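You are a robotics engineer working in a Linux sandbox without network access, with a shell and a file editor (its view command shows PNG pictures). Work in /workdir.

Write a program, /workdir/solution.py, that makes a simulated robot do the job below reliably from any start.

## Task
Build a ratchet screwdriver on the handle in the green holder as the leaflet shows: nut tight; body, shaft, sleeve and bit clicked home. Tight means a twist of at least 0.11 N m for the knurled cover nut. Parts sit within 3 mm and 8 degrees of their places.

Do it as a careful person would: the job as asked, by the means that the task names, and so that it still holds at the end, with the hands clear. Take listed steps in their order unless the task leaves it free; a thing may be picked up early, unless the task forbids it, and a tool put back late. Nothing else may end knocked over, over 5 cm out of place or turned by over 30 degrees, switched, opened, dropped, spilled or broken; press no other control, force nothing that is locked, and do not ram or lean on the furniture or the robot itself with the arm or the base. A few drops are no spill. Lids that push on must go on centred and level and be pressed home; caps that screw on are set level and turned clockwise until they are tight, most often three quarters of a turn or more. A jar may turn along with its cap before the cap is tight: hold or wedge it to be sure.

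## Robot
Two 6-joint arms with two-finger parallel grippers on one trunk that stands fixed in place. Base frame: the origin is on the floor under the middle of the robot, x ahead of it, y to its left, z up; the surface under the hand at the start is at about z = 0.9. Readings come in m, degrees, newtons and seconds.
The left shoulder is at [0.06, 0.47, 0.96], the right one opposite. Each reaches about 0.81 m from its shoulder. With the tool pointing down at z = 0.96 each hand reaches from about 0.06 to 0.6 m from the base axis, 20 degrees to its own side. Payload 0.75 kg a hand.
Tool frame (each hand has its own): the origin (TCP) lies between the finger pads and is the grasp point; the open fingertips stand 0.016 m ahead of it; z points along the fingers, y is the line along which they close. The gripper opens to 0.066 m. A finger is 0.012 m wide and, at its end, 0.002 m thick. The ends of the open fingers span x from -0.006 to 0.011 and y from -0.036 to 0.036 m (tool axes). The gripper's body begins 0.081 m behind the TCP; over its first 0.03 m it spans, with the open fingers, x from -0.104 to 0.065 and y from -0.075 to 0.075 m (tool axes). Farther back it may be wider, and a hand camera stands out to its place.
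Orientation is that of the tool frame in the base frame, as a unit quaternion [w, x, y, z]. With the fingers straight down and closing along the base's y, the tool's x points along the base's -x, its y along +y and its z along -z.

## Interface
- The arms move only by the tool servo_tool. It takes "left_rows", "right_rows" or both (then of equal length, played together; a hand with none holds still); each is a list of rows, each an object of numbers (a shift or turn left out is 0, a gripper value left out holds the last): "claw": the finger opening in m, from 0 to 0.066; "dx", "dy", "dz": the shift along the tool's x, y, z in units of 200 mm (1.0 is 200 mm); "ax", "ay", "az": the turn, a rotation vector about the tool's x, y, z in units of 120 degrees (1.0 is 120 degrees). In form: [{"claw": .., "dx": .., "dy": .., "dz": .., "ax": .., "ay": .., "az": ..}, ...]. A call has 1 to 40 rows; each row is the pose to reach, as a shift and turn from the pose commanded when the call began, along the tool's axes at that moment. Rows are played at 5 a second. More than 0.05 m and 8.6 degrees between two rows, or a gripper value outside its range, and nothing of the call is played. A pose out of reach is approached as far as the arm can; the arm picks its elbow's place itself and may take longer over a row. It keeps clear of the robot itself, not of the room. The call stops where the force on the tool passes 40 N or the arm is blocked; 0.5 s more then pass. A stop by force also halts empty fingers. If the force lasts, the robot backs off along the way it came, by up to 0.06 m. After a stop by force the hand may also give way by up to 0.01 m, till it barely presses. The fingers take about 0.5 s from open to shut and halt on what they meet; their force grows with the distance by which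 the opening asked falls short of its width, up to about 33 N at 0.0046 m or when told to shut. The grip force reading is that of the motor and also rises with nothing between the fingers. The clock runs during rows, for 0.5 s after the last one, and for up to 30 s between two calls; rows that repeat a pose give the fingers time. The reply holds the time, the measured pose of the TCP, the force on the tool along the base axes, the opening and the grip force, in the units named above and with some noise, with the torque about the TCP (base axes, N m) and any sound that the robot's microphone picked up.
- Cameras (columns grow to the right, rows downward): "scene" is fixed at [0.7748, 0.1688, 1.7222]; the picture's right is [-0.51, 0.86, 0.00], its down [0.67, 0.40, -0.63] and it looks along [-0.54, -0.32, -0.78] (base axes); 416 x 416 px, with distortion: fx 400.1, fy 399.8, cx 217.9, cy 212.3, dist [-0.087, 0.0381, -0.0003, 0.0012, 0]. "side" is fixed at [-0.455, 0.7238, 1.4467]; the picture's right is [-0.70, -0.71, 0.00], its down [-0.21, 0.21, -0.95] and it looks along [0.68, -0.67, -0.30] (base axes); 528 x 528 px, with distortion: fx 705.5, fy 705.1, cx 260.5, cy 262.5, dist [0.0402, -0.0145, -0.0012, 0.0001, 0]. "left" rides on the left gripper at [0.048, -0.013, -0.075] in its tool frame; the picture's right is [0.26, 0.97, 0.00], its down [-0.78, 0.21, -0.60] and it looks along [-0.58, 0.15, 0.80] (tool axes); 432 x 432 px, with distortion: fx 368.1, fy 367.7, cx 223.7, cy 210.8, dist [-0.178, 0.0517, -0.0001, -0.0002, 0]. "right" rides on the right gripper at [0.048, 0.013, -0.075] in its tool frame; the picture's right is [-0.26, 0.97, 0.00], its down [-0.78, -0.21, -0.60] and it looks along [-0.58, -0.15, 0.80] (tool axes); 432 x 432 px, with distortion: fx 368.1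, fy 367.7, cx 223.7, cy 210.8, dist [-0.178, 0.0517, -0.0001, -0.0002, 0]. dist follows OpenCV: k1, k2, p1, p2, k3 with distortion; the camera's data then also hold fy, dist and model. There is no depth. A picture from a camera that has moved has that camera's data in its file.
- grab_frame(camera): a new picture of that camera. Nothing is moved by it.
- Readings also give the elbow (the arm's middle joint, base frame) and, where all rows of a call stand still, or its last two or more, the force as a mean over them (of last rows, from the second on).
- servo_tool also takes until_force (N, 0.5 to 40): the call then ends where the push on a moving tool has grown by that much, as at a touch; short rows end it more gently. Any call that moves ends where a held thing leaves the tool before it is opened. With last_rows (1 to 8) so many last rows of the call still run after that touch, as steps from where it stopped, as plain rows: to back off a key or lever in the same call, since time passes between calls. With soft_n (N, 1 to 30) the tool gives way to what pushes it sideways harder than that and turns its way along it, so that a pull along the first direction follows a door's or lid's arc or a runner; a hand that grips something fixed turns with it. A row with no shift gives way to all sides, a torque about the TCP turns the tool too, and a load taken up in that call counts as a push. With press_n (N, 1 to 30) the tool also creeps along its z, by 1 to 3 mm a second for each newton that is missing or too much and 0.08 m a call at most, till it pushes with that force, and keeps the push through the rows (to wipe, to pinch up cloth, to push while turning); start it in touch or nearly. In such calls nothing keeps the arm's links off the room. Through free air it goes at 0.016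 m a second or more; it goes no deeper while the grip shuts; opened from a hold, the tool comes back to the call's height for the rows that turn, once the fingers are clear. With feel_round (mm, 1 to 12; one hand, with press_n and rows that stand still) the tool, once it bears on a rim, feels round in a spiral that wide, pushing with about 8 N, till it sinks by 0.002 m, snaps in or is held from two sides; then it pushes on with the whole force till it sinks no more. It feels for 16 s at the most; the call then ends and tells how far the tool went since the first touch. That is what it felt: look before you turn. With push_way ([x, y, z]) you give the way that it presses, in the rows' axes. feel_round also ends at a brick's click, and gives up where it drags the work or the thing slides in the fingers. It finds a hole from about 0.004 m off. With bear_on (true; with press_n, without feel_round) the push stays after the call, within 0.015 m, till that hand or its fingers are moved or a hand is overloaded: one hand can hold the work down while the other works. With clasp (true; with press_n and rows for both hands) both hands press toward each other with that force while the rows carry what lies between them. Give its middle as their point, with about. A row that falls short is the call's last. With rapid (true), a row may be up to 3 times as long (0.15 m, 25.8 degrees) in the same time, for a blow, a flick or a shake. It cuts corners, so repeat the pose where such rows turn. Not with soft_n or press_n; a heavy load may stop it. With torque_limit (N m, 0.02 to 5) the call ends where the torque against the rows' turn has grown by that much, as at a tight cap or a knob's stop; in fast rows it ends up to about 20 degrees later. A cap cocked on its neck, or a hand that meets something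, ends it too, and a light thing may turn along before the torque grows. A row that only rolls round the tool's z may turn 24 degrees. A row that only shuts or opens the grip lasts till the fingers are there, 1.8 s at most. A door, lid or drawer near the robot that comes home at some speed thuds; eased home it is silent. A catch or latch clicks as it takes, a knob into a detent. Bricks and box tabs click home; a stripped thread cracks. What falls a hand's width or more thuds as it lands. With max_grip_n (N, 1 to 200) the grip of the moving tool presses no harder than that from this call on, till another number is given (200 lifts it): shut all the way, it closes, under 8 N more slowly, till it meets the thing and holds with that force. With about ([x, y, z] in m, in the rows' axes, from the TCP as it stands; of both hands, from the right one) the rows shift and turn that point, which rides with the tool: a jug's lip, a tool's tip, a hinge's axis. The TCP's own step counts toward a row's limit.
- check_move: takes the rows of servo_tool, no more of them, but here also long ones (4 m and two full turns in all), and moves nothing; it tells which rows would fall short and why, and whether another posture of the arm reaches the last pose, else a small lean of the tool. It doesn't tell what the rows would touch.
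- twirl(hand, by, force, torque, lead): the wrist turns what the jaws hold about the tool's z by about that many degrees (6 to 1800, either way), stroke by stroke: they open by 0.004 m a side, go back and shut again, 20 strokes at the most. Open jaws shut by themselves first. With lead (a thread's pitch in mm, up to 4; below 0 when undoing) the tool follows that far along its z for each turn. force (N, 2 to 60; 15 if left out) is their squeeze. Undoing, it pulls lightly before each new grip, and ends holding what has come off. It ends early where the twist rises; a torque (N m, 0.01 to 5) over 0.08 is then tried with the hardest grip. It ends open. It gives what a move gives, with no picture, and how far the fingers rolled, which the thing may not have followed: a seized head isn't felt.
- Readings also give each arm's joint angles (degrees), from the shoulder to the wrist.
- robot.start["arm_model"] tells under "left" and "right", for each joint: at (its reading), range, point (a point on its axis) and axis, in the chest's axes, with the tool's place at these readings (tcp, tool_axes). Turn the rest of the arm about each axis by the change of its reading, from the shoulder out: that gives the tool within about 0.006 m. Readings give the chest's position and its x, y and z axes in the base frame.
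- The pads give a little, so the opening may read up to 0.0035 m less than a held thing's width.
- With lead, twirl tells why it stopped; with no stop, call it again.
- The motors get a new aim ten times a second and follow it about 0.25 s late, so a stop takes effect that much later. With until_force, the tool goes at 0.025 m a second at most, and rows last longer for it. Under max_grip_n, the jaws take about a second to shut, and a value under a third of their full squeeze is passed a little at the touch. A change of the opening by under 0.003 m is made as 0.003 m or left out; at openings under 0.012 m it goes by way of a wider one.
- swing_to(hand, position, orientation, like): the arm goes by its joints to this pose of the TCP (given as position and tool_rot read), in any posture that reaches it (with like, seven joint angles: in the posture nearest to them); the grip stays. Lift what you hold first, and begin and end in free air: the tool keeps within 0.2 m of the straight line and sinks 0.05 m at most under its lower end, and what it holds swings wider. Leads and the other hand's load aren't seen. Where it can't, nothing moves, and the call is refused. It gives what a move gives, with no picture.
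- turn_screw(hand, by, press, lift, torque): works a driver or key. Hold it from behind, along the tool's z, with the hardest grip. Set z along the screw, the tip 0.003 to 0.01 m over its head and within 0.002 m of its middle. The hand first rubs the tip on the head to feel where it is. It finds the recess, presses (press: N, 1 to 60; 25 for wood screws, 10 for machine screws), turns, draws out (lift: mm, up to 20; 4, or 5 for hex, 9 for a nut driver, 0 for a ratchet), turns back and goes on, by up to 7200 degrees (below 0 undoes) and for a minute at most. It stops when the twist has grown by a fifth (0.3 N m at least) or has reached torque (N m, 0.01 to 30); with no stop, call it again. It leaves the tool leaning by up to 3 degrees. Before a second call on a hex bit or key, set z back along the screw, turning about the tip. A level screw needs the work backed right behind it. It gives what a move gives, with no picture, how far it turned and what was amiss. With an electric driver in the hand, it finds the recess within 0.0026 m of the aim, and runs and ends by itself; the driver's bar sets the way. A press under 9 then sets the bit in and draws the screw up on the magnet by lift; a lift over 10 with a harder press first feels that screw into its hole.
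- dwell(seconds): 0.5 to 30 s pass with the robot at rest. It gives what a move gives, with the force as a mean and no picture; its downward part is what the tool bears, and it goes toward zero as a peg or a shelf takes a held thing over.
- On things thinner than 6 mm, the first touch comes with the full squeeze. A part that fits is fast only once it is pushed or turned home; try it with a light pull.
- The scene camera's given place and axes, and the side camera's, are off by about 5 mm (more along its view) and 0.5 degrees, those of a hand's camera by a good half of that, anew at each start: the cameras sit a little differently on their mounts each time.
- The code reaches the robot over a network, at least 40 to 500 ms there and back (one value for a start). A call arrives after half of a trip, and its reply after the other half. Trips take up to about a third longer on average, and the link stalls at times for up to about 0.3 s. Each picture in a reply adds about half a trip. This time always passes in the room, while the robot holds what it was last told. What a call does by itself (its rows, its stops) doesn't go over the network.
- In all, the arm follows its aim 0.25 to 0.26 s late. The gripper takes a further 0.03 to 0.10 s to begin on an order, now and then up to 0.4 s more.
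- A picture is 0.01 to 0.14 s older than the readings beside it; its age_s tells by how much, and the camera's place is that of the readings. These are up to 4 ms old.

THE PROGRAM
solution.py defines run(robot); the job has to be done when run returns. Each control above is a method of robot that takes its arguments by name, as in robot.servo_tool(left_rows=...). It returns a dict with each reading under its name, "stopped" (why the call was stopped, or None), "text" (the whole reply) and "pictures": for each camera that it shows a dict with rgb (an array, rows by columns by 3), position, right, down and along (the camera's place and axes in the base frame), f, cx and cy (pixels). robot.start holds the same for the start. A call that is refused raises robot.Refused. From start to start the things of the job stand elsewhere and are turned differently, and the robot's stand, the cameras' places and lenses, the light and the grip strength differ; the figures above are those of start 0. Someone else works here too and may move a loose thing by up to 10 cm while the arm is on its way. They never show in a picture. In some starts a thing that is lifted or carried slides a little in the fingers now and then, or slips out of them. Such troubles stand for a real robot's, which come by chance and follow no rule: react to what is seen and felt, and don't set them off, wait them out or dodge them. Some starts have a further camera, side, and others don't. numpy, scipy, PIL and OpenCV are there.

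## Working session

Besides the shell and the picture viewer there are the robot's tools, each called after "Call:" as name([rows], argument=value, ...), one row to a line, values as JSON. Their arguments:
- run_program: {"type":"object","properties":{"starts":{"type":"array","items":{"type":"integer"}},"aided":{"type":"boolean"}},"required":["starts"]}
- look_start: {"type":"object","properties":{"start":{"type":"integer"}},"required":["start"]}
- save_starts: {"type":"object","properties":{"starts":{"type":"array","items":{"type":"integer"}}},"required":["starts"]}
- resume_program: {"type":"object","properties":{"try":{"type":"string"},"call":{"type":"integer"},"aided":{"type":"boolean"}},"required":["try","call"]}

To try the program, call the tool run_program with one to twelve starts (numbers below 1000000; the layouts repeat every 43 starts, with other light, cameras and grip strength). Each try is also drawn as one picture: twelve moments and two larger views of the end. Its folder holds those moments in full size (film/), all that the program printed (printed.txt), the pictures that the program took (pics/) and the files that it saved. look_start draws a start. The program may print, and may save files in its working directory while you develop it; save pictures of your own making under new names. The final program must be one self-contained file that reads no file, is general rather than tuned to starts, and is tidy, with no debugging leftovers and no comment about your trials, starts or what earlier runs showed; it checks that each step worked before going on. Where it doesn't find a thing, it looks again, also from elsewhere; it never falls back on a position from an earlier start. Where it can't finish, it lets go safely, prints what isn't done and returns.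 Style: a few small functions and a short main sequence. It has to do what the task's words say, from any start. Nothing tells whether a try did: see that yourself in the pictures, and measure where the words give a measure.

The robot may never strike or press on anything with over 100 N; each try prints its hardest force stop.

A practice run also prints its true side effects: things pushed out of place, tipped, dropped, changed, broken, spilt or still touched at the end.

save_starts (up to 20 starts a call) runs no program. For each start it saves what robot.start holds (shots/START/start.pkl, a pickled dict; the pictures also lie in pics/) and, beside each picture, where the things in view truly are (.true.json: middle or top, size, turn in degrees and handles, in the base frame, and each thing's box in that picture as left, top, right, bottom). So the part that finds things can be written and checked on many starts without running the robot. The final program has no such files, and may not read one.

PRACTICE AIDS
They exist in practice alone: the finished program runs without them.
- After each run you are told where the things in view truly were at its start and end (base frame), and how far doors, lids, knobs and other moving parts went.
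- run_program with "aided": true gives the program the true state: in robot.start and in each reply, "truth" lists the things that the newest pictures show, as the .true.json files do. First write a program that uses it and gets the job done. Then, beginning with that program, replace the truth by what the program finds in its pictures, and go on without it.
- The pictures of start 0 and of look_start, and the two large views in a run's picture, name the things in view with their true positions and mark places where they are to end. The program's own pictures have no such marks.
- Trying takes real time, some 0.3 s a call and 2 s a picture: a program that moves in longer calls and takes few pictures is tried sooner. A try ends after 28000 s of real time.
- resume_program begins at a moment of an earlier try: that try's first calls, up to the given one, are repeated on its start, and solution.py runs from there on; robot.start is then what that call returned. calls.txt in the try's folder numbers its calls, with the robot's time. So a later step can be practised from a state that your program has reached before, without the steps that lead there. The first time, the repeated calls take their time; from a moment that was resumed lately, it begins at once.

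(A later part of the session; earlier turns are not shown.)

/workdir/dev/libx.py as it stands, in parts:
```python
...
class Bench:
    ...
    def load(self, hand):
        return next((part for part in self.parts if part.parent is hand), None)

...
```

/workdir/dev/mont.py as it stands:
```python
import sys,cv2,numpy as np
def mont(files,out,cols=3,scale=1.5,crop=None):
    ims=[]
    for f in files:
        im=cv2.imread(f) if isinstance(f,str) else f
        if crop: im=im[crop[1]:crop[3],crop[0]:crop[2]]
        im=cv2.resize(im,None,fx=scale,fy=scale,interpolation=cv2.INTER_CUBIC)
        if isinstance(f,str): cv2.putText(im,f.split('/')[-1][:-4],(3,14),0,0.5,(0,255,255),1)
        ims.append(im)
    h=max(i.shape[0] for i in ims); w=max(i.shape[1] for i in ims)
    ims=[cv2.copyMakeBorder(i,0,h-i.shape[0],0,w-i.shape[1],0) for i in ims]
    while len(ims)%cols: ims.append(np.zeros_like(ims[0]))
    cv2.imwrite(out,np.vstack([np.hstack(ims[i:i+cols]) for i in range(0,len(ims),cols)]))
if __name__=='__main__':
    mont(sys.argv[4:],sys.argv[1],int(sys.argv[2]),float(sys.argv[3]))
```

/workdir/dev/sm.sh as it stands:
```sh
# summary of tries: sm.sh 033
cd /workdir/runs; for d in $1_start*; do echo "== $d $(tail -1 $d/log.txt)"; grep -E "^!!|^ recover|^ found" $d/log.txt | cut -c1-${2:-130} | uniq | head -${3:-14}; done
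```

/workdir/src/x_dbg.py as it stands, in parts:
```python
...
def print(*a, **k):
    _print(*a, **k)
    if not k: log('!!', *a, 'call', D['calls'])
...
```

Call:
run_program(starts=[25,26,27,28,29,30,31,32,33,34,35,19], aided=true)

```text
start 25: the program crashed; ended at 2144 s after 504 calls; force stops 0; side effects: none; picture: runs/038_start25/film.png
truly, at the start (base frame, m): small bronze bush middle [0.462, 0.244, 0.931], turned -90.0 degrees; steel pawl middle [0.462, 0.199, 0.929], turned -90.0 degrees; steel pawl middle [0.463, 0.154, 0.929], turned -90.0 degrees; ratchet gear middle [0.523, 0.174, 0.932], turned -90.0 degrees; fluted selector collar middle [0.523, 0.076, 0.932], turned -90.0 degrees; ratchet body middle [0.522, 0.234, 0.927], turned -90.0 degrees; knurled cover nut middle [0.524, 0.018, 0.934], turned -90.0 degrees; screwdriver shaft middle [0.523, 0.124, 0.95], turned -90.0 degrees; bit holder sleeve middle [0.463, 0.064, 0.94], turned -90.0 degrees; new cross-head bit middle [0.352, 0.103, 0.903], turned 88.0 degrees; short twelve millimetre socket middle [0.413, -0.589, 0.919], turned -96.0 degrees; deep nineteen millimetre socket middle [0.474, -0.531, 0.938], turned -99.0 degrees; short twenty-two millimetre socket middle [0.485, -0.588, 0.919], turned -98.0 degrees; beige parts board middle [0.493, 0.134, 0.912], turned -90.0 degrees; deep twenty-four millimetre socket middle [0.549, -0.531, 0.938], turned -79.0 degrees; short ten millimetre socket middle [0.483, -0.65, 0.919], turned -74.0 degrees
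truly, at the end (base frame, m): small bronze bush middle [0.462, 0.244, 0.931], turned -90.0 degrees; steel pawl middle [0.462, 0.199, 0.929], turned -90.0 degrees; steel pawl middle [0.463, 0.154, 0.929], turned -90.0 degrees; ratchet gear middle [0.523, 0.174, 0.932], turned -90.0 degrees; fluted selector collar middle [0.523, 0.076, 0.932], turned -90.0 degrees; rod magnet middle [0.463, 0.109, 0.928], turned -90.0 degrees; ratchet body middle [0.522, 0.234, 0.927], turned -90.0 degrees; knurled cover nut middle [0.524, 0.018, 0.934], turned -90.0 degrees; screwdriver shaft middle [0.523, 0.124, 0.95], turned -90.0 degrees; bit holder sleeve middle [0.463, 0.064, 0.94], turned -90.0 degrees; new cross-head bit middle [0.352, 0.103, 0.903], turned 88.0 degrees; bare screwdriver handle middle [0.473, -0.12, 0.962], turned -90.0 degrees; screwdriver leaflet middle [0.69, -0.15, 1.033], turned -90.0 degrees; deep nineteen millimetre socket middle [0.474, -0.531, 0.938], turned -99.0 degrees; deep twenty-four millimetre socket middle [0.549, -0.531, 0.938], turned -79.0 degrees; beige parts board middle [0.493, 0.134, 0.912], turned -90.0 degrees
the bit is not to be seen
the bit is not to be seen
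the bit is not to be seen
the bit is not to be seen
the bit is not to be seen
Traceback (most recent call last):
  File "solution.py", line 1632, in <lambda>
    f = globals()[name]; globals()[name] = lambda *a, **k: g(f, *a, **k)
                                                           ~^^^^^^^^^^^^
  File "solution.py", line 1716, in _
    try: f(Counted(robot))
         ~^^^^^^^^^^^^^^^^
  File "solution.py", line 1585, in run
    persist(bench, fetch_early, left[-1])
    ~~~~~~~^^^^^^^^^^^^^^^^^^^^^^^^^^^^^^
  File "solution.py", line 1542, in persist
    return job(bench, *arguments)
  File "solution.py", line 1569, in fetch_early
    carry(bench, part, early)
    ~~~~~^^^^^^^^^^^^^^^^^^^^
  File "solution.py", line 1407, in carry
    goal.put(place.parent or bench.footing(move.target), move.target)
             ^^^^^^^^^^^^
AttributeError: 'NoneType' object has no attribute 'parent'

start 26: the program ran to its end; ended at 2130 s after 847 calls; force stops 0; side effects: none; picture: runs/038_start26/film.png
truly, at the start (base frame, m): small bronze bush middle [0.307, 0.195, 0.931], turned -78.0 degrees; steel pawl middle [0.317, 0.151, 0.929], turned -78.0 degrees; steel pawl middle [0.326, 0.107, 0.929], turned -78.0 degrees; ratchet gear middle [0.381, 0.14, 0.932], turned -78.0 degrees; fluted selector collar middle [0.401, 0.044, 0.932], turned -78.0 degrees; rod magnet middle [0.336, 0.063, 0.928], turned -78.0 degrees; ratchet body middle [0.368, 0.198, 0.927], turned -78.0 degrees; knurled cover nut middle [0.414, -0.013, 0.934], turned -78.0 degrees; screwdriver shaft middle [0.391, 0.091, 0.95], turned -78.0 degrees; bit holder sleeve middle [0.345, 0.019, 0.94], turned -78.0 degrees; new cross-head bit middle [0.302, -0.143, 0.903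], turned 6.0 degrees; deep nineteen millimetre socket middle [0.374, -0.581, 0.938], turned -99.0 degrees; beige parts board middle [0.36, 0.094, 0.912], turned -78.0 degrees; deep twenty-four millimetre socket middle [0.449, -0.581, 0.938], turned -79.0 degrees; short twelve millimetre socket middle [0.313, -0.639, 0.919], turned -96.0 degrees; short twenty-two millimetre socket middle [0.385, -0.638, 0.919], turned -98.0 degrees
truly, at the end (base frame, m): small bronze bush middle [0.373, -0.17, 1.025], turned -90.0 degrees; steel pawl middle [0.373, -0.16, 1.033], turned 89.0 degrees; steel pawl middle [0.373, -0.18, 1.033], turned 90.0 degrees; ratchet gear middle [0.373, -0.17, 1.038], turned -82.0 degrees; fluted selector collar middle [0.373, -0.17, 1.026], turned -91.0 degrees; rod magnet middle [0.373, -0.17, 1.113], turned -86.0 degrees; ratchet body middle [0.373, -0.17, 1.017], turned -91.0 degrees; knurled cover nut middle [0.373, -0.17, 1.042], turned -125.0 degrees; screwdriver shaft middle [0.373, -0.17, 1.078], turned -82.0 degrees; bit holder sleeve middle [0.373, -0.169, 1.118], turned -81.0 degrees; new cross-head bit middle [0.373, -0.169, 1.132], turned -17.0 degrees; deep nineteen millimetre socket middle [0.374, -0.581, 0.938], turned -99.0 degrees; short twelve millimetre socket middle [0.313, -0.639, 0.919], turned -96.0 degrees; deep twenty-four millimetre socket middle [0.449, -0.581, 0.938], turned -79.0 degrees; short twenty-two millimetre socket middle [0.385, -0.638, 0.919], turned -98.0 degrees; deep seventeen millimetre socket middle [0.452, -0.639, 0.938], turned -78.0 degrees
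the bit is not where it was
the bit is not to be seen

start 27: the program ran to its end; ended at 1820 s after 905 calls; force stops 0; side effects: none; picture: runs/038_start27/film.png
truly, at the start (base frame, m): small bronze bush middle [0.33, 0.204, 0.931], turned -97.0 degrees; steel pawl middle [0.325, 0.159, 0.929], turned -97.0 degrees; steel pawl middle [0.319, 0.114, 0.929], turned -97.0 degrees; ratchet gear middle [0.381, 0.127, 0.932], turned -97.0 degrees; fluted selector collar middle [0.37, 0.03, 0.932], turned -97.0 degrees; rod magnet middle [0.314, 0.07, 0.928], turned -97.0 degrees; ratchet body middle [0.388, 0.187, 0.927], turned -97.0 degrees; knurled cover nut middle [0.363, -0.028, 0.934], turned -97.0 degrees; screwdriver shaft middle [0.376, 0.078, 0.95], turned -97.0 degrees; bit holder sleeve middle [0.309, 0.025, 0.94], turned -97.0 degrees; new cross-head bit middle [0.459, -0.078, 0.903], turned 97.0 degrees; bare screwdriver handle middle [0.373, -0.17, 0.962], turned -90.0 degrees; beige parts board middle [0.347, 0.091, 0.912], turned -97.0 degrees; screwdriver leaflet middle [0.59, -0.2, 1.033], turned -90.0 degrees
truly, at the end (base frame, m): small bronze bush middle [0.373, -0.17, 1.025], turned 175.0 degrees; steel pawl middle [0.373, -0.16, 1.033], turned 89.0 degrees; steel pawl middle [0.373, -0.18, 1.033], turned 87.0 degrees; ratchet gear middle [0.373, -0.17, 1.038], turned -89.0 degrees; fluted selector collar middle [0.373, -0.17, 1.026], turned -91.0 degrees; rod magnet middle [0.373, -0.17, 1.113], turned -123.0 degrees; ratchet body middle [0.373, -0.17, 1.017], turned -90.0 degrees; knurled cover nut middle [0.373, -0.17, 1.042], turned -120.0 degrees; screwdriver shaft middle [0.373, -0.17, 1.078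], turned -89.0 degrees; bit holder sleeve middle [0.373, -0.17, 1.118], turned -88.0 degrees; new cross-head bit middle [0.373, -0.17, 1.132], turned 92.0 degrees; deep nineteen millimetre socket middle [0.374, -0.581, 0.938], turned -99.0 degrees; short twelve millimetre socket middle [0.313, -0.639, 0.919], turned -96.0 degrees; deep twenty-four millimetre socket middle [0.449, -0.581, 0.938], turned -79.0 degrees; short twenty-two millimetre socket middle [0.385, -0.638, 0.919], turned -98.0 degrees; deep seventeen millimetre socket middle [0.452, -0.639, 0.938], turned -78.0 degrees

start 28: the program ran to its end; ended at 2218 s after 907 calls; force stops 0; side effects: none; picture: runs/038_start28/film.png
truly, at the start (base frame, m): small bronze bush middle [0.373, 0.204, 0.931], turned -97.0 degrees; steel pawl middle [0.367, 0.16, 0.929], turned -97.0 degrees; steel pawl middle [0.362, 0.115, 0.929], turned -97.0 degrees; ratchet gear middle [0.424, 0.128, 0.932], turned -97.0 degrees; fluted selector collar middle [0.413, 0.03, 0.932], turned -97.0 degrees; rod magnet middle [0.357, 0.07, 0.928], turned -97.0 degrees; ratchet body middle [0.431, 0.187, 0.927], turned -97.0 degrees; knurled cover nut middle [0.406, -0.027, 0.934], turned -97.0 degrees; screwdriver shaft middle [0.418, 0.078, 0.95], turned -97.0 degrees; bit holder sleeve middle [0.352, 0.025, 0.94], turned -97.0 degrees; new cross-head bit middle [0.313, -0.085, 0.903], turned -20.0 degrees; deep nineteen millimetre socket middle [0.374, -0.581, 0.938], turned -99.0 degrees; beige parts board middle [0.39, 0.092, 0.912], turned -97.0 degrees; deep twenty-four millimetre socket middle [0.449, -0.581, 0.938], turned -79.0 degrees; short twelve millimetre socket middle [0.313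, -0.639, 0.919], turned -96.0 degrees; short twenty-two millimetre socket middle [0.385, -0.638, 0.919], turned -98.0 degrees
truly, at the end (base frame, m): small bronze bush middle [0.373, -0.17, 1.025], turned -131.0 degrees; steel pawl middle [0.373, -0.16, 1.033], turned 89.0 degrees; steel pawl middle [0.372, -0.18, 1.033], turned 89.0 degrees; ratchet gear middle [0.373, -0.17, 1.038], turned -152.0 degrees; fluted selector collar middle [0.373, -0.17, 1.026], turned -93.0 degrees; rod magnet middle [0.373, -0.17, 1.113], turned -127.0 degrees; ratchet body middle [0.373, -0.17, 1.017], turned -91.0 degrees; knurled cover nut middle [0.373, -0.17, 1.042], turned 155.0 degrees; screwdriver shaft middle [0.373, -0.17, 1.078], turned -92.0 degrees; bit holder sleeve middle [0.373, -0.17, 1.118], turned -90.0 degrees; new cross-head bit middle [0.373, -0.17, 1.132], turned 30.0 degrees; deep nineteen millimetre socket middle [0.374, -0.581, 0.938], turned -99.0 degrees; short twelve millimetre socket middle [0.313, -0.639, 0.919], turned -96.0 degrees; deep twenty-four millimetre socket middle [0.449, -0.581, 0.938], turned -79.0 degrees; short twenty-two millimetre socket middle [0.385, -0.638, 0.919], turned -98.0 degrees; deep seventeen millimetre socket middle [0.452, -0.639, 0.938], turned -78.0 degrees

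start 29: the program ran to its end; ended at 1336 s after 547 calls; force stops 0; side effects: rs nut on the floor; picture: runs/038_start29/film.png
truly, at the start (base frame, m): small bronze bush middle [0.366, 0.314, 0.931], turned -88.0 degrees; steel pawl middle [0.367, 0.269, 0.929], turned -88.0 degrees; steel pawl middle [0.369, 0.224, 0.929], turned -88.0 degrees; ratchet gear middle [0.428, 0.246, 0.932], turned -88.0 degrees; fluted selector collar middle [0.431, 0.148, 0.932], turned -88.0 degrees; rod magnet middle [0.37, 0.179, 0.928], turned -88.0 degrees; ratchet body middle [0.426, 0.306, 0.927], turned -88.0 degrees; knurled cover nut middle [0.433, 0.09, 0.934], turned -88.0 degrees; screwdriver shaft middle [0.43, 0.196, 0.95], turned -88.0 degrees; bit holder sleeve middle [0.372, 0.134, 0.94], turned -88.0 degrees; new cross-head bit middle [0.366, -0.014, 0.903], turned -99.0 degrees; deep nineteen millimetre socket middle [0.424, -0.481, 0.938], turned -99.0 degrees; short twelve millimetre socket middle [0.363, -0.539, 0.919], turned -96.0 degrees; short nineteen millimetre socket middle [0.363, -0.6, 0.919], turned -94.0 degrees; short twenty-two millimetre socket middle [0.435, -0.538, 0.919], turned -98.0 degrees; deep twenty-four millimetre socket middle [0.499, -0.481, 0.938], turned -79.0 degrees
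truly, at the end (base frame, m): small bronze bush middle [0.422, -0.073, 1.025], turned -123.0 degrees; steel pawl middle [0.422, -0.062, 1.033], turned 90.0 degrees; steel pawl middle [0.421, -0.083, 1.033], turned 90.0 degrees; ratchet gear middle [0.422, -0.073, 1.038], turned -90.0 degrees; fluted selector collar middle [0.422, -0.073, 1.026], turned -90.0 degrees; rod magnet middle [0.349, 0.185, 0.928], turned -95.0 degrees; ratchet body middle [0.422, -0.072, 1.017], turned -90.0 degrees; knurled cover nut middle [-1.507, 0.243, 0.02], turned -173.0 degrees; screwdriver shaft middle [0.41, 0.195, 0.95], turned -95.0 degrees; bit holder sleeve middle [0.348, 0.14, 0.94], turned -94.0 degrees; new cross-head bit middle [0.366, -0.014, 0.903], turned -99.0 degrees; deep nineteen millimetre socket middle [0.424, -0.481, 0.938], turned -99.0 degrees; short twelve millimetre socket middle [0.363, -0.539, 0.919], turned -96.0 degrees; short nineteen millimetre socket middle [0.363, -0.6, 0.919], turned -94.0 degrees; short twenty-two millimetre socket middle [0.435, -0.538, 0.919], turned -98.0 degrees; deep twenty-four millimetre socket middle [0.499, -0.481, 0.938], turned -79.0 degrees
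stopped in row 5 (right hand): the held thing left the tool; the commanded pose is now the measured one
the nut is not where it was
the arm is held back
the nut is not where it was
the arm is held back
the nut is not where it was
the hands find no way to take the nut to its place
the nut is not where it was
Not done: nut, shaft, magnet, sleeve, bit

start 30: the program ran to its end; ended at 1518 s after 709 calls; force stops 0; side effects: none; picture: runs/038_start30/film.png
truly, at the start (base frame, m): small bronze bush middle [0.425, 0.115, 0.931], turned -100.0 degrees; steel pawl middle [0.417, 0.071, 0.929], turned -100.0 degrees; steel pawl middle [0.409, 0.026, 0.929], turned -100.0 degrees; ratchet gear middle [0.472, 0.035, 0.932], turned -100.0 degrees; fluted selector collar middle [0.454, -0.061, 0.932], turned -100.0 degrees; rod magnet middle [0.401, -0.018, 0.928], turned -100.0 degrees; ratchet body middle [0.483, 0.094, 0.927], turned -100.0 degrees; knurled cover nut middle [0.444, -0.118, 0.934], turned -100.0 degrees; screwdriver shaft middle [0.463, -0.014, 0.95], turned -100.0 degrees; bit holder sleeve middle [0.393, -0.062, 0.94], turned -100.0 degrees; new cross-head bit middle [0.314, -0.057, 0.903], turned 152.0 degrees; bare screwdriver handle middle [0.423, -0.27, 0.962], turned -90.0 degrees; beige parts board middle [0.435, 0.001, 0.912], turned -100.0 degrees
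truly, at the end (base frame, m): small bronze bush middle [0.423, -0.27, 1.025], turned 176.0 degrees; steel pawl middle [0.423, -0.26, 1.033], turned 88.0 degrees; steel pawl middle [0.423, -0.28, 1.033], turned 88.0 degrees; ratchet gear middle [0.423, -0.27, 1.038], turned -89.0 degrees; fluted selector collar middle [0.423, -0.27, 1.026], turned -92.0 degrees; ratchet body middle [0.423, -0.27, 1.017], turned -92.0 degrees; knurled cover nut middle [0.423, -0.27, 1.042], turned -124.0 degrees; screwdriver shaft middle [0.423, -0.27, 1.078], turned -89.0 degrees; bit holder sleeve middle [0.423, -0.27, 1.118], turned -149.0 degrees; new cross-head bit middle [0.423, -0.27, 1.132], turned 31.0 degrees; bare screwdriver handle middle [0.423, -0.27, 0.962], turned -91.0 degrees; deep nineteen millimetre socket middle [0.424, -0.681, 0.938], turned -99.0 degrees; short twelve millimetre socket middle [0.363, -0.739, 0.919], turned -96.0 degrees; deep twenty-four millimetre socket middle [0.499, -0.681, 0.938], turned -79.0 degrees; short twenty-two millimetre socket middle [0.435, -0.738, 0.919], turned -98.0 degrees; screwdriver leaflet middle [0.64, -0.3, 1.033], turned -90.0 degrees

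start 31: the program ran to its end; ended at 4036 s after 1329 calls; force stops 0; side effects: rs bit on the floor; picture: runs/038_start31/film.png
truly, at the start (base frame, m): small bronze bush middle [0.349, 0.144, 0.931], turned -86.0 degrees; steel pawl middle [0.352, 0.099, 0.929], turned -86.0 degrees; steel pawl middle [0.356, 0.054, 0.929], turned -86.0 degrees; ratchet gear middle [0.414, 0.079, 0.932], turned -86.0 degrees; fluted selector collar middle [0.421, -0.019, 0.932], turned -86.0 degrees; rod magnet middle [0.359, 0.009, 0.928], turned -86.0 degrees; ratchet body middle [0.41, 0.139, 0.927], turned -86.0 degrees; knurled cover nut middle [0.426, -0.077, 0.934], turned -86.0 degrees; screwdriver shaft middle [0.418, 0.029, 0.95], turned -86.0 degrees; bit holder sleeve middle [0.363, -0.035, 0.94], turned -86.0 degrees; new cross-head bit middle [0.509, -0.104, 0.903], turned -157.0 degrees; bare screwdriver handle middle [0.423, -0.22, 0.962], turned -90.0 degrees; beige parts board middle [0.387, 0.037, 0.912], turned -86.0 degrees; screwdriver leaflet middle [0.64, -0.25, 1.033], turned -90.0 degrees
truly, at the end (base frame, m): small bronze bush middle [0.423, -0.22, 1.025], turned -125.0 degrees; steel pawl middle [0.423, -0.21, 1.033], turned 89.0 degrees; steel pawl middle [0.423, -0.23, 1.033], turned -92.0 degrees; ratchet gear middle [0.423, -0.22, 1.038], turned -93.0 degrees; fluted selector collar middle [0.423, -0.22, 1.026], turned -93.0 degrees; rod magnet middle [0.422, -0.22, 1.113], turned -123.0 degrees; ratchet body middle [0.423, -0.22, 1.017], turned -91.0 degrees; knurled cover nut middle [0.423, -0.22, 1.042], turned -106.0 degrees; screwdriver shaft middle [0.423, -0.22, 1.078], turned -93.0 degrees; bit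 holder sleeve middle [0.422, -0.22, 1.118], turned -94.0 degrees; new cross-head bit middle [0.247, -0.882, 0.003], turned -39.0 degrees; deep nineteen millimetre socket middle [0.424, -0.631, 0.938], turned -99.0 degrees; bare screwdriver handle middle [0.423, -0.22, 0.962], turned -91.0 degrees; short twelve millimetre socket middle [0.363, -0.689, 0.919], turned -96.0 degrees; deep twenty-four millimetre socket middle [0.499, -0.631, 0.938], turned -79.0 degrees; short twenty-two millimetre socket middle [0.435, -0.688, 0.919], turned -98.0 degrees
truly, parts that move: purple case lid turns from 0 (shut) to 191 (open) degrees: 190.6 at the start, 190.6 to 190.6 on the way, 190.6 at the end
the collar is not where it was
stopped in row 17 (right hand): the held thing left the tool; the commanded pose is now the measured one
the bit is not to be seen
the bit is not to be seen
the bit is not to be seen
the bit is not to be seen
the bit is not to be seen
the bit is not to be seen
the bit is not to be seen
Not done: bit

start 32: the program ran to its end; ended at 2053 s after 895 calls; force stops 0; side effects: none; picture: runs/038_start32/film.png
truly, at the start (base frame, m): small bronze bush middle [0.368, 0.236, 0.931], turned -94.0 degrees; steel pawl middle [0.366, 0.191, 0.929], turned -94.0 degrees; steel pawl middle [0.363, 0.146, 0.929], turned -94.0 degrees; ratchet gear middle [0.424, 0.162, 0.932], turned -94.0 degrees; fluted selector collar middle [0.418, 0.065, 0.932], turned -94.0 degrees; rod magnet middle [0.36, 0.101, 0.928], turned -94.0 degrees; ratchet body middle [0.428, 0.222, 0.927], turned -94.0 degrees; knurled cover nut middle [0.414, 0.007, 0.934], turned -94.0 degrees; screwdriver shaft middle [0.421, 0.112, 0.95], turned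 -94.0 degrees; bit holder sleeve middle [0.357, 0.056, 0.94], turned -94.0 degrees; new cross-head bit middle [0.451, -0.039, 0.903], turned -41.0 degrees; deep nineteen millimetre socket middle [0.374, -0.581, 0.938], turned -99.0 degrees; beige parts board middle [0.392, 0.124, 0.912], turned -94.0 degrees; deep twenty-four millimetre socket middle [0.449, -0.581, 0.938], turned -79.0 degrees; short twelve millimetre socket middle [0.313, -0.639, 0.919], turned -96.0 degrees; short twenty-two millimetre socket middle [0.385, -0.638, 0.919], turned -98.0 degrees
truly, at the end (base frame, m): small bronze bush middle [0.373, -0.17, 1.025], turned -158.0 degrees; steel pawl middle [0.373, -0.16, 1.033], turned 88.0 degrees; steel pawl middle [0.373, -0.18, 1.033], turned 88.0 degrees; ratchet gear middle [0.373, -0.17, 1.038], turned -160.0 degrees; fluted selector collar middle [0.373, -0.17, 1.026], turned -92.0 degrees; ratchet body middle [0.373, -0.17, 1.017], turned -92.0 degrees; knurled cover nut middle [0.373, -0.17, 1.042], turned -124.0 degrees; screwdriver shaft middle [0.373, -0.17, 1.078], turned -101.0 degrees; bit holder sleeve middle [0.373, -0.17, 1.118], turned -87.0 degrees; new cross-head bit middle [0.478, -0.122, 0.903], turned -51.0 degrees; deep nineteen millimetre socket middle [0.374, -0.581, 0.938], turned -99.0 degrees; short twelve millimetre socket middle [0.313, -0.639, 0.919], turned -96.0 degrees; deep twenty-four millimetre socket middle [0.449, -0.581, 0.938], turned -79.0 degrees; short twenty-two millimetre socket middle [0.385, -0.638, 0.919], turned -98.0 degrees; deep seventeen millimetre socket middle [0.452, -0.639, 0.938], turned -78.0 degrees; short nineteen millimetre socket middle [0.313, -0.7, 0.919], turned -94.0 degrees
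truly, parts that move: purple case lid turns from 0 (shut) to 191 (open) degrees: 190.6 at the start, 190.6 to 190.6 on the way, 190.6 at the end
the bit is not where it was
the hands find no way to take the bit to its place
the hands find no way to take the bit to its place
the hands find no way to take the bit to its place
the hands find no way to take the bit to its place
the hands find no way to take the bit to its place
the hands find no way to take the bit to its place
the hands find no way to take the bit to its place
Not done: bit

start 33: the program ran to its end; ended at 2475 s after 1047 calls; force stops 0; side effects: none; picture: runs/038_start33/film.png
truly, at the start (base frame, m): small bronze bush middle [0.403, 0.299, 0.931], turned -86.0 degrees; steel pawl middle [0.407, 0.254, 0.929], turned -86.0 degrees; steel pawl middle [0.41, 0.209, 0.929], turned -86.0 degrees; ratchet gear middle [0.469, 0.233, 0.932], turned -86.0 degrees; fluted selector collar middle [0.476, 0.136, 0.932], turned -86.0 degrees; rod magnet middle [0.414, 0.164, 0.928], turned -86.0 degrees; ratchet body middle [0.464, 0.293, 0.927], turned -86.0 degrees; knurled cover nut middle [0.48, 0.078, 0.934], turned -86.0 degrees; screwdriver shaft middle [0.472, 0.183, 0.95], turned -86.0 degrees; bit holder sleeve middle [0.417, 0.119, 0.94], turned -86.0 degrees; new cross-head bit middle [0.381, -0.011, 0.903], turned -86.0 degrees; deep nineteen millimetre socket middle [0.424, -0.481, 0.938], turned -99.0 degrees; short twelve millimetre socket middle [0.363, -0.539, 0.919], turned -96.0 degrees; short nineteen millimetre socket middle [0.363, -0.6, 0.919], turned -94.0 degrees; short twenty-two millimetre socket middle [0.435, -0.538, 0.919], turned -98.0 degrees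; deep twenty-four millimetre socket middle [0.499, -0.481, 0.938], turned -79.0 degrees
truly, at the end (base frame, m): small bronze bush middle [0.423, -0.07, 1.025], turned -116.0 degrees; steel pawl middle [0.423, -0.06, 1.033], turned 90.0 degrees; steel pawl middle [0.423, -0.08, 1.033], turned 90.0 degrees; ratchet gear middle [0.423, -0.07, 1.038], turned -87.0 degrees; fluted selector collar middle [0.423, -0.07, 1.026], turned -90.0 degrees; rod magnet middle [0.424, -0.07, 1.113], turned -131.0 degrees; ratchet body middle [0.423, -0.07, 1.017], turned -90.0 degrees; knurled cover nut middle [0.423, -0.07, 1.042], turned -122.0 degrees; screwdriver shaft middle [0.423, -0.07, 1.078], turned -145.0 degrees; bit holder sleeve middle [0.423, -0.07, 1.118], turned -91.0 degrees; new cross-head bit middle [0.423, -0.07, 1.132], turned 91.0 degrees; deep nineteen millimetre socket middle [0.424, -0.481, 0.938], turned -99.0 degrees; short twelve millimetre socket middle [0.363, -0.539, 0.919], turned -96.0 degrees; short nineteen millimetre socket middle [0.363, -0.6, 0.919], turned -94.0 degrees; short twenty-two millimetre socket middle [0.435, -0.538, 0.919], turned -98.0 degrees; deep twenty-four millimetre socket middle [0.499, -0.481, 0.938], turned -79.0 degrees
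the bit is not where it was

start 34: the program crashed; ended at 1801 s after 423 calls; force stops 0; side effects: none; picture: runs/038_start34/film.png
truly, at the start (base frame, m): small bronze bush middle [0.296, 0.192, 0.931], turned -44.0 degrees; steel pawl middle [0.328, 0.16, 0.929], turned -44.0 degrees; steel pawl middle [0.361, 0.129, 0.929], turned -44.0 degrees; ratchet gear middle [0.388, 0.186, 0.932], turned -44.0 degrees; fluted selector collar middle [0.458, 0.118, 0.932], turned -44.0 degrees; rod magnet middle [0.393, 0.098, 0.928], turned -44.0 degrees; ratchet body middle [0.344, 0.228, 0.927], turned -44.0 degrees; knurled cover nut middle [0.5, 0.078, 0.934], turned -44.0 degrees; screwdriver shaft middle [0.424, 0.152, 0.95], turned -44.0 degrees; bit holder sleeve middle [0.425, 0.067, 0.94], turned -44.0 degrees; new cross-head bit middle [0.404, -0.03, 0.903], turned 150.0 degrees; beige parts board middle [0.396, 0.137, 0.912], turned -44.0 degrees; yellow rag middle [0.58, 0.382, 0.903], its own corners [[0.403, 0.353, 0.902], [0.595, 0.211, 0.904], [0.754, 0.41, 0.901], [0.558, 0.56, 0.903]], 95% lying open
truly, at the end (base frame, m): small bronze bush middle [0.296, 0.192, 0.931], turned -44.0 degrees; steel pawl middle [0.328, 0.16, 0.929], turned -44.0 degrees; steel pawl middle [0.361, 0.129, 0.929], turned -44.0 degrees; ratchet gear middle [0.388, 0.186, 0.932], turned -44.0 degrees; fluted selector collar middle [0.458, 0.118, 0.932], turned -44.0 degrees; rod magnet middle [0.393, 0.098, 0.928], turned -44.0 degrees; ratchet body middle [0.344, 0.228, 0.927], turned -44.0 degrees; knurled cover nut middle [0.5, 0.078, 0.934], turned -44.0 degrees; screwdriver shaft middle [0.424, 0.152, 0.95], turned -44.0 degrees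; bit holder sleeve middle [0.425, 0.067, 0.94], turned -44.0 degrees; new cross-head bit middle [0.404, -0.03, 0.903], turned 150.0 degrees; bare screwdriver handle middle [0.596, -0.069, 0.962], turned -45.0 degrees; beige parts board middle [0.396, 0.137, 0.912], turned -44.0 degrees; screwdriver leaflet middle [0.804, 0.011, 1.033], turned -49.0 degrees; yellow rag middle [0.58, 0.382, 0.903], its own corners [[0.403, 0.353, 0.902], [0.595, 0.211, 0.904], [0.754, 0.41, 0.901], [0.558, 0.56, 0.903]], 95% lying open
the bit is not to be seen
the bit is not to be seen
the bit is not to be seen
Traceback (most recent call last):
  File "solution.py", line 1632, in <lambda>
    f = globals()[name]; globals()[name] = lambda *a, **k: g(f, *a, **k)
                                                           ~^^^^^^^^^^^^
  File "solution.py", line 1716, in _
    try: f(Counted(robot))
         ~^^^^^^^^^^^^^^^^
  File "solution.py", line 1585, in run
    persist(bench, fetch_early, left[-1])
    ~~~~~~~^^^^^^^^^^^^^^^^^^^^^^^^^^^^^^
  File "solution.py", line 1542, in persist
    return job(bench, *arguments)
  File "solution.py", line 1569, in fetch_early
    carry(bench, part, early)
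    ~~~~~^^^^^^^^^^^^^^^^^^^^
  File "solution.py", line 1407, in carry
    goal.put(place.parent or bench.footing(move.target), move.target)
             ^^^^^^^^^^^^
AttributeError: 'NoneType' object has no attribute 'parent'

start 35: the program ran to its end; ended at 2350 s after 1107 calls; force stops 0; side effects: none; picture: runs/038_start35/film.png
truly, at the start (base frame, m): small bronze bush middle [0.344, 0.199, 0.931], turned -83.0 degrees; steel pawl middle [0.349, 0.154, 0.929], turned -83.0 degrees; steel pawl middle [0.354, 0.109, 0.929], turned -83.0 degrees; ratchet gear middle [0.411, 0.136, 0.932], turned -83.0 degrees; fluted selector collar middle [0.423, 0.038, 0.932], turned -83.0 degrees; rod magnet middle [0.359, 0.064, 0.928], turned -83.0 degrees; ratchet body middle [0.405, 0.195, 0.927], turned -83.0 degrees; knurled cover nut middle [0.429, -0.019, 0.934], turned -83.0 degrees; screwdriver shaft middle [0.417, 0.086, 0.95], turned -83.0 degrees; bit holder sleeve middle [0.364, 0.02, 0.94], turned -83.0 degrees; new cross-head bit middle [0.437, -0.097, 0.903], turned -175.0 degrees; deep nineteen millimetre socket middle [0.374, -0.581, 0.938], turned -99.0 degrees; beige parts board middle [0.386, 0.093, 0.912], turned -83.0 degrees; short twelve millimetre socket middle [0.313, -0.639, 0.919], turned -96.0 degrees; deep twenty-four millimetre socket middle [0.449, -0.581, 0.938], turned -79.0 degrees; short twenty-two millimetre socket middle [0.385, -0.638, 0.919], turned -98.0 degrees
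truly, at the end (base frame, m): small bronze bush middle [0.373, -0.17, 1.025], turned -122.0 degrees; steel pawl middle [0.373, -0.16, 1.033], turned -92.0 degrees; steel pawl middle [0.373, -0.18, 1.033], turned 88.0 degrees; ratchet gear middle [0.373, -0.17, 1.038], turned -92.0 degrees; fluted selector collar middle [0.373, -0.17, 1.026], turned -93.0 degrees; ratchet body middle [0.373, -0.17, 1.017], turned -92.0 degrees; knurled cover nut middle [0.373, -0.17, 1.042], turned 165.0 degrees; screwdriver shaft middle [0.373, -0.17, 1.078], turned -92.0 degrees; bit holder sleeve middle [0.373, -0.17, 1.118], turned -89.0 degrees; deep nineteen millimetre socket middle [0.374, -0.581, 0.938], turned -99.0 degrees; short twelve millimetre socket middle [0.313, -0.639, 0.919], turned -96.0 degrees; deep twenty-four millimetre socket middle [0.449, -0.581, 0.938], turned -79.0 degrees; short twenty-two millimetre socket middle [0.385, -0.638, 0.919], turned -98.0 degrees; deep seventeen millimetre socket middle [0.452, -0.639, 0.938], turned -78.0 degrees; short nineteen millimetre socket middle [0.313, -0.7, 0.919], turned -94.0 degrees; bare screwdriver handle middle [0.373, -0.17, 0.962], turned -92.0 degrees
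the pawl 1 is not where it was
the pawl 1 is not where it was
the pawl 1 is not where it was
the pawl 1 is not where it was
the bit is not where it was

start 19: the program ran to its end; ended at 1668 s after 794 calls; force stops 0; side effects: none; picture: runs/038_start19/film.png
truly, at the start (base frame, m): small bronze bush middle [0.384, 0.183, 0.931], turned -90.0 degrees; steel pawl middle [0.383, 0.138, 0.929], turned -90.0 degrees; steel pawl middle [0.383, 0.093, 0.929], turned -90.0 degrees; ratchet gear middle [0.443, 0.113, 0.932], turned -90.0 degrees; fluted selector collar middle [0.443, 0.015, 0.932], turned -90.0 degrees; rod magnet middle [0.383, 0.048, 0.928], turned -90.0 degrees; ratchet body middle [0.444, 0.173, 0.927], turned -90.0 degrees; knurled cover nut middle [0.443, -0.043, 0.934], turned -90.0 degrees; screwdriver shaft middle [0.443, 0.063, 0.95], turned -90.0 degrees; bit holder sleeve middle [0.383, 0.003, 0.94], turned -90.0 degrees; new cross-head bit middle [0.318, -0.09, 0.903], turned 108.0 degrees; bare screwdriver handle middle [0.423, -0.22, 0.962], turned -90.0 degrees; beige parts board middle [0.413, 0.073, 0.912], turned -90.0 degrees; screwdriver leaflet middle [0.573, -0.324, 1.033], turned -96.0 degrees
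truly, at the end (base frame, m): small bronze bush middle [0.423, -0.22, 1.025], turned -90.0 degrees; steel pawl middle [0.423, -0.21, 1.033], turned 89.0 degrees; steel pawl middle [0.423, -0.231, 1.033], turned 89.0 degrees; ratchet gear middle [0.423, -0.22, 1.038], turned -88.0 degrees; fluted selector collar middle [0.423, -0.22, 1.026], turned -91.0 degrees; rod magnet middle [0.423, -0.22, 1.113], turned -123.0 degrees; ratchet body middle [0.423, -0.22, 1.017], turned -91.0 degrees; knurled cover nut middle [0.423, -0.22, 1.042], turned -108.0 degrees; screwdriver shaft middle [0.423, -0.221, 1.078], turned -89.0 degrees; bit holder sleeve middle [0.423, -0.221, 1.118], turned -89.0 degrees; new cross-head bit middle [0.423, -0.221, 1.132], turned 91.0 degrees; deep nineteen millimetre socket middle [0.424, -0.631, 0.938], turned -99.0 degrees; bare screwdriver handle middle [0.423, -0.22, 0.962], turned -91.0 degrees; short twelve millimetre socket middle [0.363, -0.689, 0.919], turned -96.0 degrees; screwdriver leaflet middle [0.573, -0.324, 1.033], turned -96.0 degrees; deep twenty-four millimetre socket middle [0.499, -0.631, 0.938], turned -79.0 degrees
the bit is not where it was
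```

```bash
cd /workdir; ls shots | tr '\n' ' '; echo; python - <<'E'
import json,glob,os
for s in sorted(map(int,os.listdir('shots'))):
    T={}
    for f in glob.glob(f'shots/{s}/**/*.true.json',recursive=True):
        d=json.load(open(f)); d=d if isinstance(d,list) else d.get('things',d.get('truth',d))
        for t in d: T[t['name']]=t
    g=lambda w:next((f"{t['centre'][0]:.3f},{t['centre'][1]:.3f},{t['yaw']:.0f}" for n,t in T.items() if w in n and 'centre' in t),'-')
    print(s,'H',g('bare'),'B',g('board'),'L',g('leaflet'),'bit',g('head bit'),'side' if glob.glob(f'shots/{s}/**/*side*',recursive=True) else '')
E
sh dev/sm.sh 038 150 6 | head -90
```

```text
0 1 10 11 12 13 14 15 16 17 18 19 2 20 21 22 23 24 25 26 27 28 29 3 30 31 32 33 34 35 36 37 38 39 4 5 6 7 8 9 
0 H - B 0.395,0.092,-90 L - bit 0.426,-0.101,69 side
1 H 0.423,-0.220,-90 B 0.426,0.050,-74 L 0.640,-0.250,-90 bit 0.395,-0.152,97 side
2 H 0.423,-0.320,-90 B 0.430,-0.035,-83 L - bit 0.484,-0.278,162 side
3 H 0.373,-0.170,-90 B 0.362,0.095,-90 L 0.571,-0.199,-86 bit 0.356,-0.079,-97 side
4 H 0.373,-0.220,-90 B 0.381,0.070,-81 L - bit 0.322,-0.124,84 side
5 H - B 0.387,0.152,-92 L - bit 0.478,-0.034,95 side
6 H 0.423,-0.220,-90 B 0.422,0.068,-94 L 0.637,-0.268,-90 bit 0.514,-0.120,6 side
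7 H 0.423,-0.220,-90 B 0.453,0.074,-94 L 0.636,-0.298,-90 bit 0.322,-0.066,0 side
8 H - B 0.446,0.120,-87 L - bit 0.409,-0.100,61 side
9 H 0.423,-0.220,-90 B 0.428,0.075,-97 L 0.634,-0.262,-91 bit 0.371,-0.192,93 side
10 H - B 0.408,0.173,-90 L - bit 0.479,0.138,179 side
11 H 0.423,-0.220,-90 B 0.420,0.052,-90 L 0.622,-0.247,-91 bit 0.466,-0.156,138 side
12 H 0.423,-0.220,-90 B 0.413,0.075,-102 L - bit 0.346,-0.105,-152 side
13 H - B 0.378,0.115,-86 L - bit 0.273,0.029,25 side
14 H 0.423,-0.220,-90 B 0.404,0.024,-97 L 0.640,-0.250,-90 bit 0.513,-0.087,-173 side
15 H 0.423,-0.220,-90 B 0.425,0.042,-80 L 0.631,-0.277,-89 bit 0.504,-0.166,-87 side
16 H - B 0.423,0.115,-91 L - bit 0.367,-0.098,-14 side
17 H - B 0.376,0.128,-100 L - bit 0.261,-0.003,-83 side
18 H 0.423,-0.220,-90 B 0.439,0.066,-91 L 0.594,-0.330,-95 bit 0.356,-0.122,75 side
19 H 0.423,-0.220,-90 B 0.413,0.073,-90 L 0.573,-0.324,-96 bit 0.318,-0.090,108 side
20 H 0.423,-0.270,-90 B 0.444,0.012,-87 L - bit 0.341,-0.150,124 side
21 H 0.373,-0.170,-90 B 0.391,0.090,-93 L 0.590,-0.200,-90 bit 0.279,-0.034,37 side
22 H 0.423,-0.220,-90 B 0.429,0.053,-81 L 0.640,-0.250,-90 bit 0.350,-0.148,-127 side
23 H 0.423,-0.220,-90 B 0.424,0.064,-89 L 0.610,-0.269,-89 bit 0.309,-0.054,67 side
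24 H - B - L - bit 0.478,0.152,17 side
25 H - B 0.493,0.134,-90 L - bit 0.352,0.103,88 side
26 H - B 0.360,0.094,-78 L - bit 0.302,-0.143,6 side
27 H 0.373,-0.170,-90 B 0.347,0.091,-97 L 0.590,-0.200,-90 bit 0.459,-0.078,97 side
28 H - B 0.390,0.092,-97 L - bit 0.313,-0.085,-20 side
29 H - B - L - bit 0.366,-0.014,-99 side
30 H 0.423,-0.270,-90 B 0.435,0.001,-100 L - bit 0.314,-0.057,152 side
31 H 0.423,-0.220,-90 B 0.387,0.037,-86 L 0.640,-0.250,-90 bit 0.509,-0.104,-157 side
32 H - B 0.392,0.124,-94 L - bit 0.451,-0.039,-41 side
33 H - B - L - bit 0.381,-0.011,-86 side
34 H - B 0.396,0.137,-44 L - bit 0.404,-0.030,150 side
35 H - B 0.386,0.093,-83 L - bit 0.437,-0.097,-175 side
36 H - B 0.394,0.098,-85 L - bit 0.288,-0.014,-172 side
37 H - B 0.440,0.151,-96 L - bit - side
38 H - B 0.368,0.068,-86 L - bit 0.306,-0.075,-128 side
39 H - B 0.370,0.166,-90 L - bit 0.464,0.073,-50 side
== 038_start19 END calls 794 real 1522
 found [ 0.307 -0.085  0.903] T [0.318, -0.09] y108 t90 z0.9
!! the bit is not where it was call 785
 recover [None, None] [14.5, 16.6]
 found [ 0.424 -0.209  1.12 ] T [0.423, -0.221] y91 t1 z1.12
== 038_start25 END calls 504 real 2148
!! the bit is not to be seen call 89
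 recover [None, None] [66.0, 66.0]
!! the bit is not to be seen call 162
 recover [None, None] [66.0, 66.0]
!! the bit is not to be seen call 273
 recover [None, None] [66.0, 66.0]
== 038_start26 END calls 847 real 1924
 found [ 0.306 -0.16   0.903] T [0.302, -0.143] y6 t90 z0.898
!! the bit is not where it was call 731
 recover [None, None] [14.5, 12.8]
!! the bit is not to be seen call 836
 recover [None, None] [65.9, 65.9]
 found [ 0.373 -0.172  1.12 ] T [0.373, -0.169] y-17 t1 z1.12
== 038_start27 END calls 905 real 1588
 found [ 0.444 -0.079  0.903] T [0.459, -0.078] y97 t90 z0.9
== 038_start28 END calls 907 real 1717
 found [ 0.32  -0.084  0.903] T [0.313, -0.085] y-20 t90 z0.9
== 038_start29 END calls 547 real 1313
 found [ 0.379 -0.007  0.903] T [0.366, -0.014] y-99 t90 z0.9
!! stopped in row 5 (right hand): the held thing left the tool; the commanded pose is now the measured one call 452
 recover ['nut', None] [0.0, 44.8]
 found [0.527 0.094 0.919] T [-1.507, 0.243] y-173 t90 z-0.003
!! the nut is not where it was call 483
 recover [None, None] [66.1, 54.0]
== 038_start30 END calls 709 real 1369
 found [ 0.315 -0.073  0.903] T [0.314, -0.057] y152 t90 z0.9
== 038_start31 END calls 1329 real 2956
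 found [ 0.506 -0.113  0.903] T [0.509, -0.104] y-157 t90 z0.9
!! the collar is not where it was call 417
 recover [None, None] [44.9, 16.8]
 found [ 0.415 -0.217  1.019] T [0.423, -0.219] y-90 t0 z1.019
!! stopped in row 17 (right hand): the held thing left the tool; the commanded pose is now the measured one call 763
 recover ['bit', None] [0.0, 16.8]
== 038_start32 END calls 895 real 1967
 found [ 0.459 -0.028  0.903] T [0.451, -0.039] y-41 t90 z0.9
!! the bit is not where it was call 846
 recover [None, None] [12.2, 16.7]
 found [ 0.468 -0.129  0.903] T [0.478, -0.122] y-51 t90 z0.898
!! the hands find no way to take the bit to its place call 856
 recover [None, None] [66.1, 16.7]
== 038_start33 END calls 1047 real 1819
 found [ 0.396 -0.008  0.903] T [0.381, -0.011] y-86 t90 z0.9
!! the bit is not where it was call 1038
 recover [None, None] [14.3, 12.2]
 found [ 0.426 -0.066  1.12 ] T [0.423, -0.07] y91 t1 z1.12
== 038_start34 END calls 423 real 1956
!! the bit is not to be seen call 133
 recover [None, None] [65.9, 65.9]
!! the bit is not to be seen call 226
 recover [None, None] [65.9, 65.9]
!! the bit is not to be seen call 351
 recover [None, None] [65.9, 65.9]
== 038_start35 END calls 1107 real 2121
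 found [ 0.439 -0.115  0.903] T [0.437, -0.097] y-175 t90 z0.9
!! the pawl 1 is not where it was call 416
 recover [None, None] [10.8, 10.8]
 found [ 0.319 -0.214  0.902] T [0.307, -0.204] y64 t90 z0.9 | [0.354, 0.109] y-83 t0 z0.916
!! the pawl 1 is not where it was call 448
 recover [None, None] [16.8, 65.6]
```

```bash
cd /workdir; python dev/mont.py v/a.png 4 0.95 $(for s in 34 25 10 24 39 37 29 33; do ls shots/$s/pics/*scene.png; done); ls shots/34/pics; grep -n "found\|glance" runs/038_start34/log.txt | tail -5 | cut -c1-200; head -20 runs/038_start34/log.txt | cut -c1-200
```

```text
000_left.json
000_left.png
000_left.true.json
000_right.json
000_right.png
000_right.true.json
000_scene.json
000_scene.png
000_scene.true.json
000_side.json
000_side.png
000_side.true.json
842:  glance bit 0.87 [0.752, 0.125, 0.903] T [0.404, -0.03] y150 t90 z0.9
851:  glance bit 0.68 [0.767, 0.002, 0.903] T [0.404, -0.03] y150 t90 z0.9
858:  glance bit 0.81 [0.569, 0.03, 0.903] T [0.404, -0.03] y150 t90 z0.9
863:  glance bit 0.75 [0.55, 0.038, 0.928] T [0.404, -0.03] y150 t90 z0.9
867: found [0.537 0.031 0.928] T [0.404, -0.03] y150 t90 z0.9
   sight 1 0.48 0.47 0.44 0.29 0.27 0.22 ([0.598, -0.054, 0.9], np.float64(1.0), 24) 5s
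   look 2 r d6.0 [1.2 16.4 -2.3 -0.2 -3.0 -13.4] 0.49/0.71  holder:0.75 [-4.9 -65.7 0.0 0.0 0.0 9.0] T [0.596, -0.069] y-45 t0 z0.908
   sight 3 0.22 0.19 0.18 0.18 0.17 0.18 ([0.721, -0.048, 0.9], np.float64(1.0), 3) 2s
   sight 4 0.15 0.17 0.18 0.21 0.22 0.18 ([0.886, -0.261, 0.9], np.float64(1.0), 9) 6s
   sight 5 0.19 0.19 0.33 0.19 0.19 0.15 ([0.888, -0.064, 0.9], np.float64(1.0), 26) 6s
   sight 6 0.20 0.22 0.20 0.21 0.32 0.19 ([0.747, -0.042, 0.9], np.float64(1.0), 21) 5s
   sight 7 False 0s
   sight 8 0.70 0.70 0.69 0.69 0.70 0.70 ([0.4, 0.152, 0.925], np.float64(1.0), 46) 30s
   look 9 r d2.9 [0.9 -1.1 0.3 0.0 0.2 1.3] 0.18/0.68  board:0.90 [32.3 -33.8 0.0 0.0 0.0 -9.7] T [0.396, 0.137] y-44 t0 z0.9
   look 10 l d6.0 [32.3 5.2 -0.6 -1.3 -0.2 -14.0] 0.38/0.28  board:0.51 T [0.396, 0.137] y-44 t0 z0.9
 find bit
   route  [0. 0. 0.] [-52. -45. 146.] 0s
   look 11 r d4.0 [0.0 0.0 0.0 0.0 0.0 0.0] 0.34/0.39  board:0.00 T [0.396, 0.137] y-44 t0 z0.9
   sight 12 0.17 0.18 0.22 0.18 0.12 0.18 ([0.494, 0.042, 0.928], np.float64(0.0), 160) 3s
   sight 13 0.23 0.23 0.30 0.28 0.24 0.27 ([0.563, 0.143, 0.903], np.float64(0.0), 31) 1s
   sight 14 0.40 0.29 0.37 0.33 0.41 0.27 ([0.701, 0.122, 0.9], np.float64(1.0), 15) 1s
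   sight 15 0.50 0.45 0.52 0.32 0.47 0.36 ([0.719, 0.141, 0.903], np.float64(0.0), 41) 2s
   sight 16 0.39 0.30 0.31 0.26 0.26 0.28 ([0.75, 0.012, 0.903], np.float64(0.0), 29) 2s
  glance bit 0.89 [0.73, 0.151, 0.903] T [0.404, -0.03] y150 t90 z0.9
   route  [-49. -42. 141.] [0. 0. 0.] 0s
```

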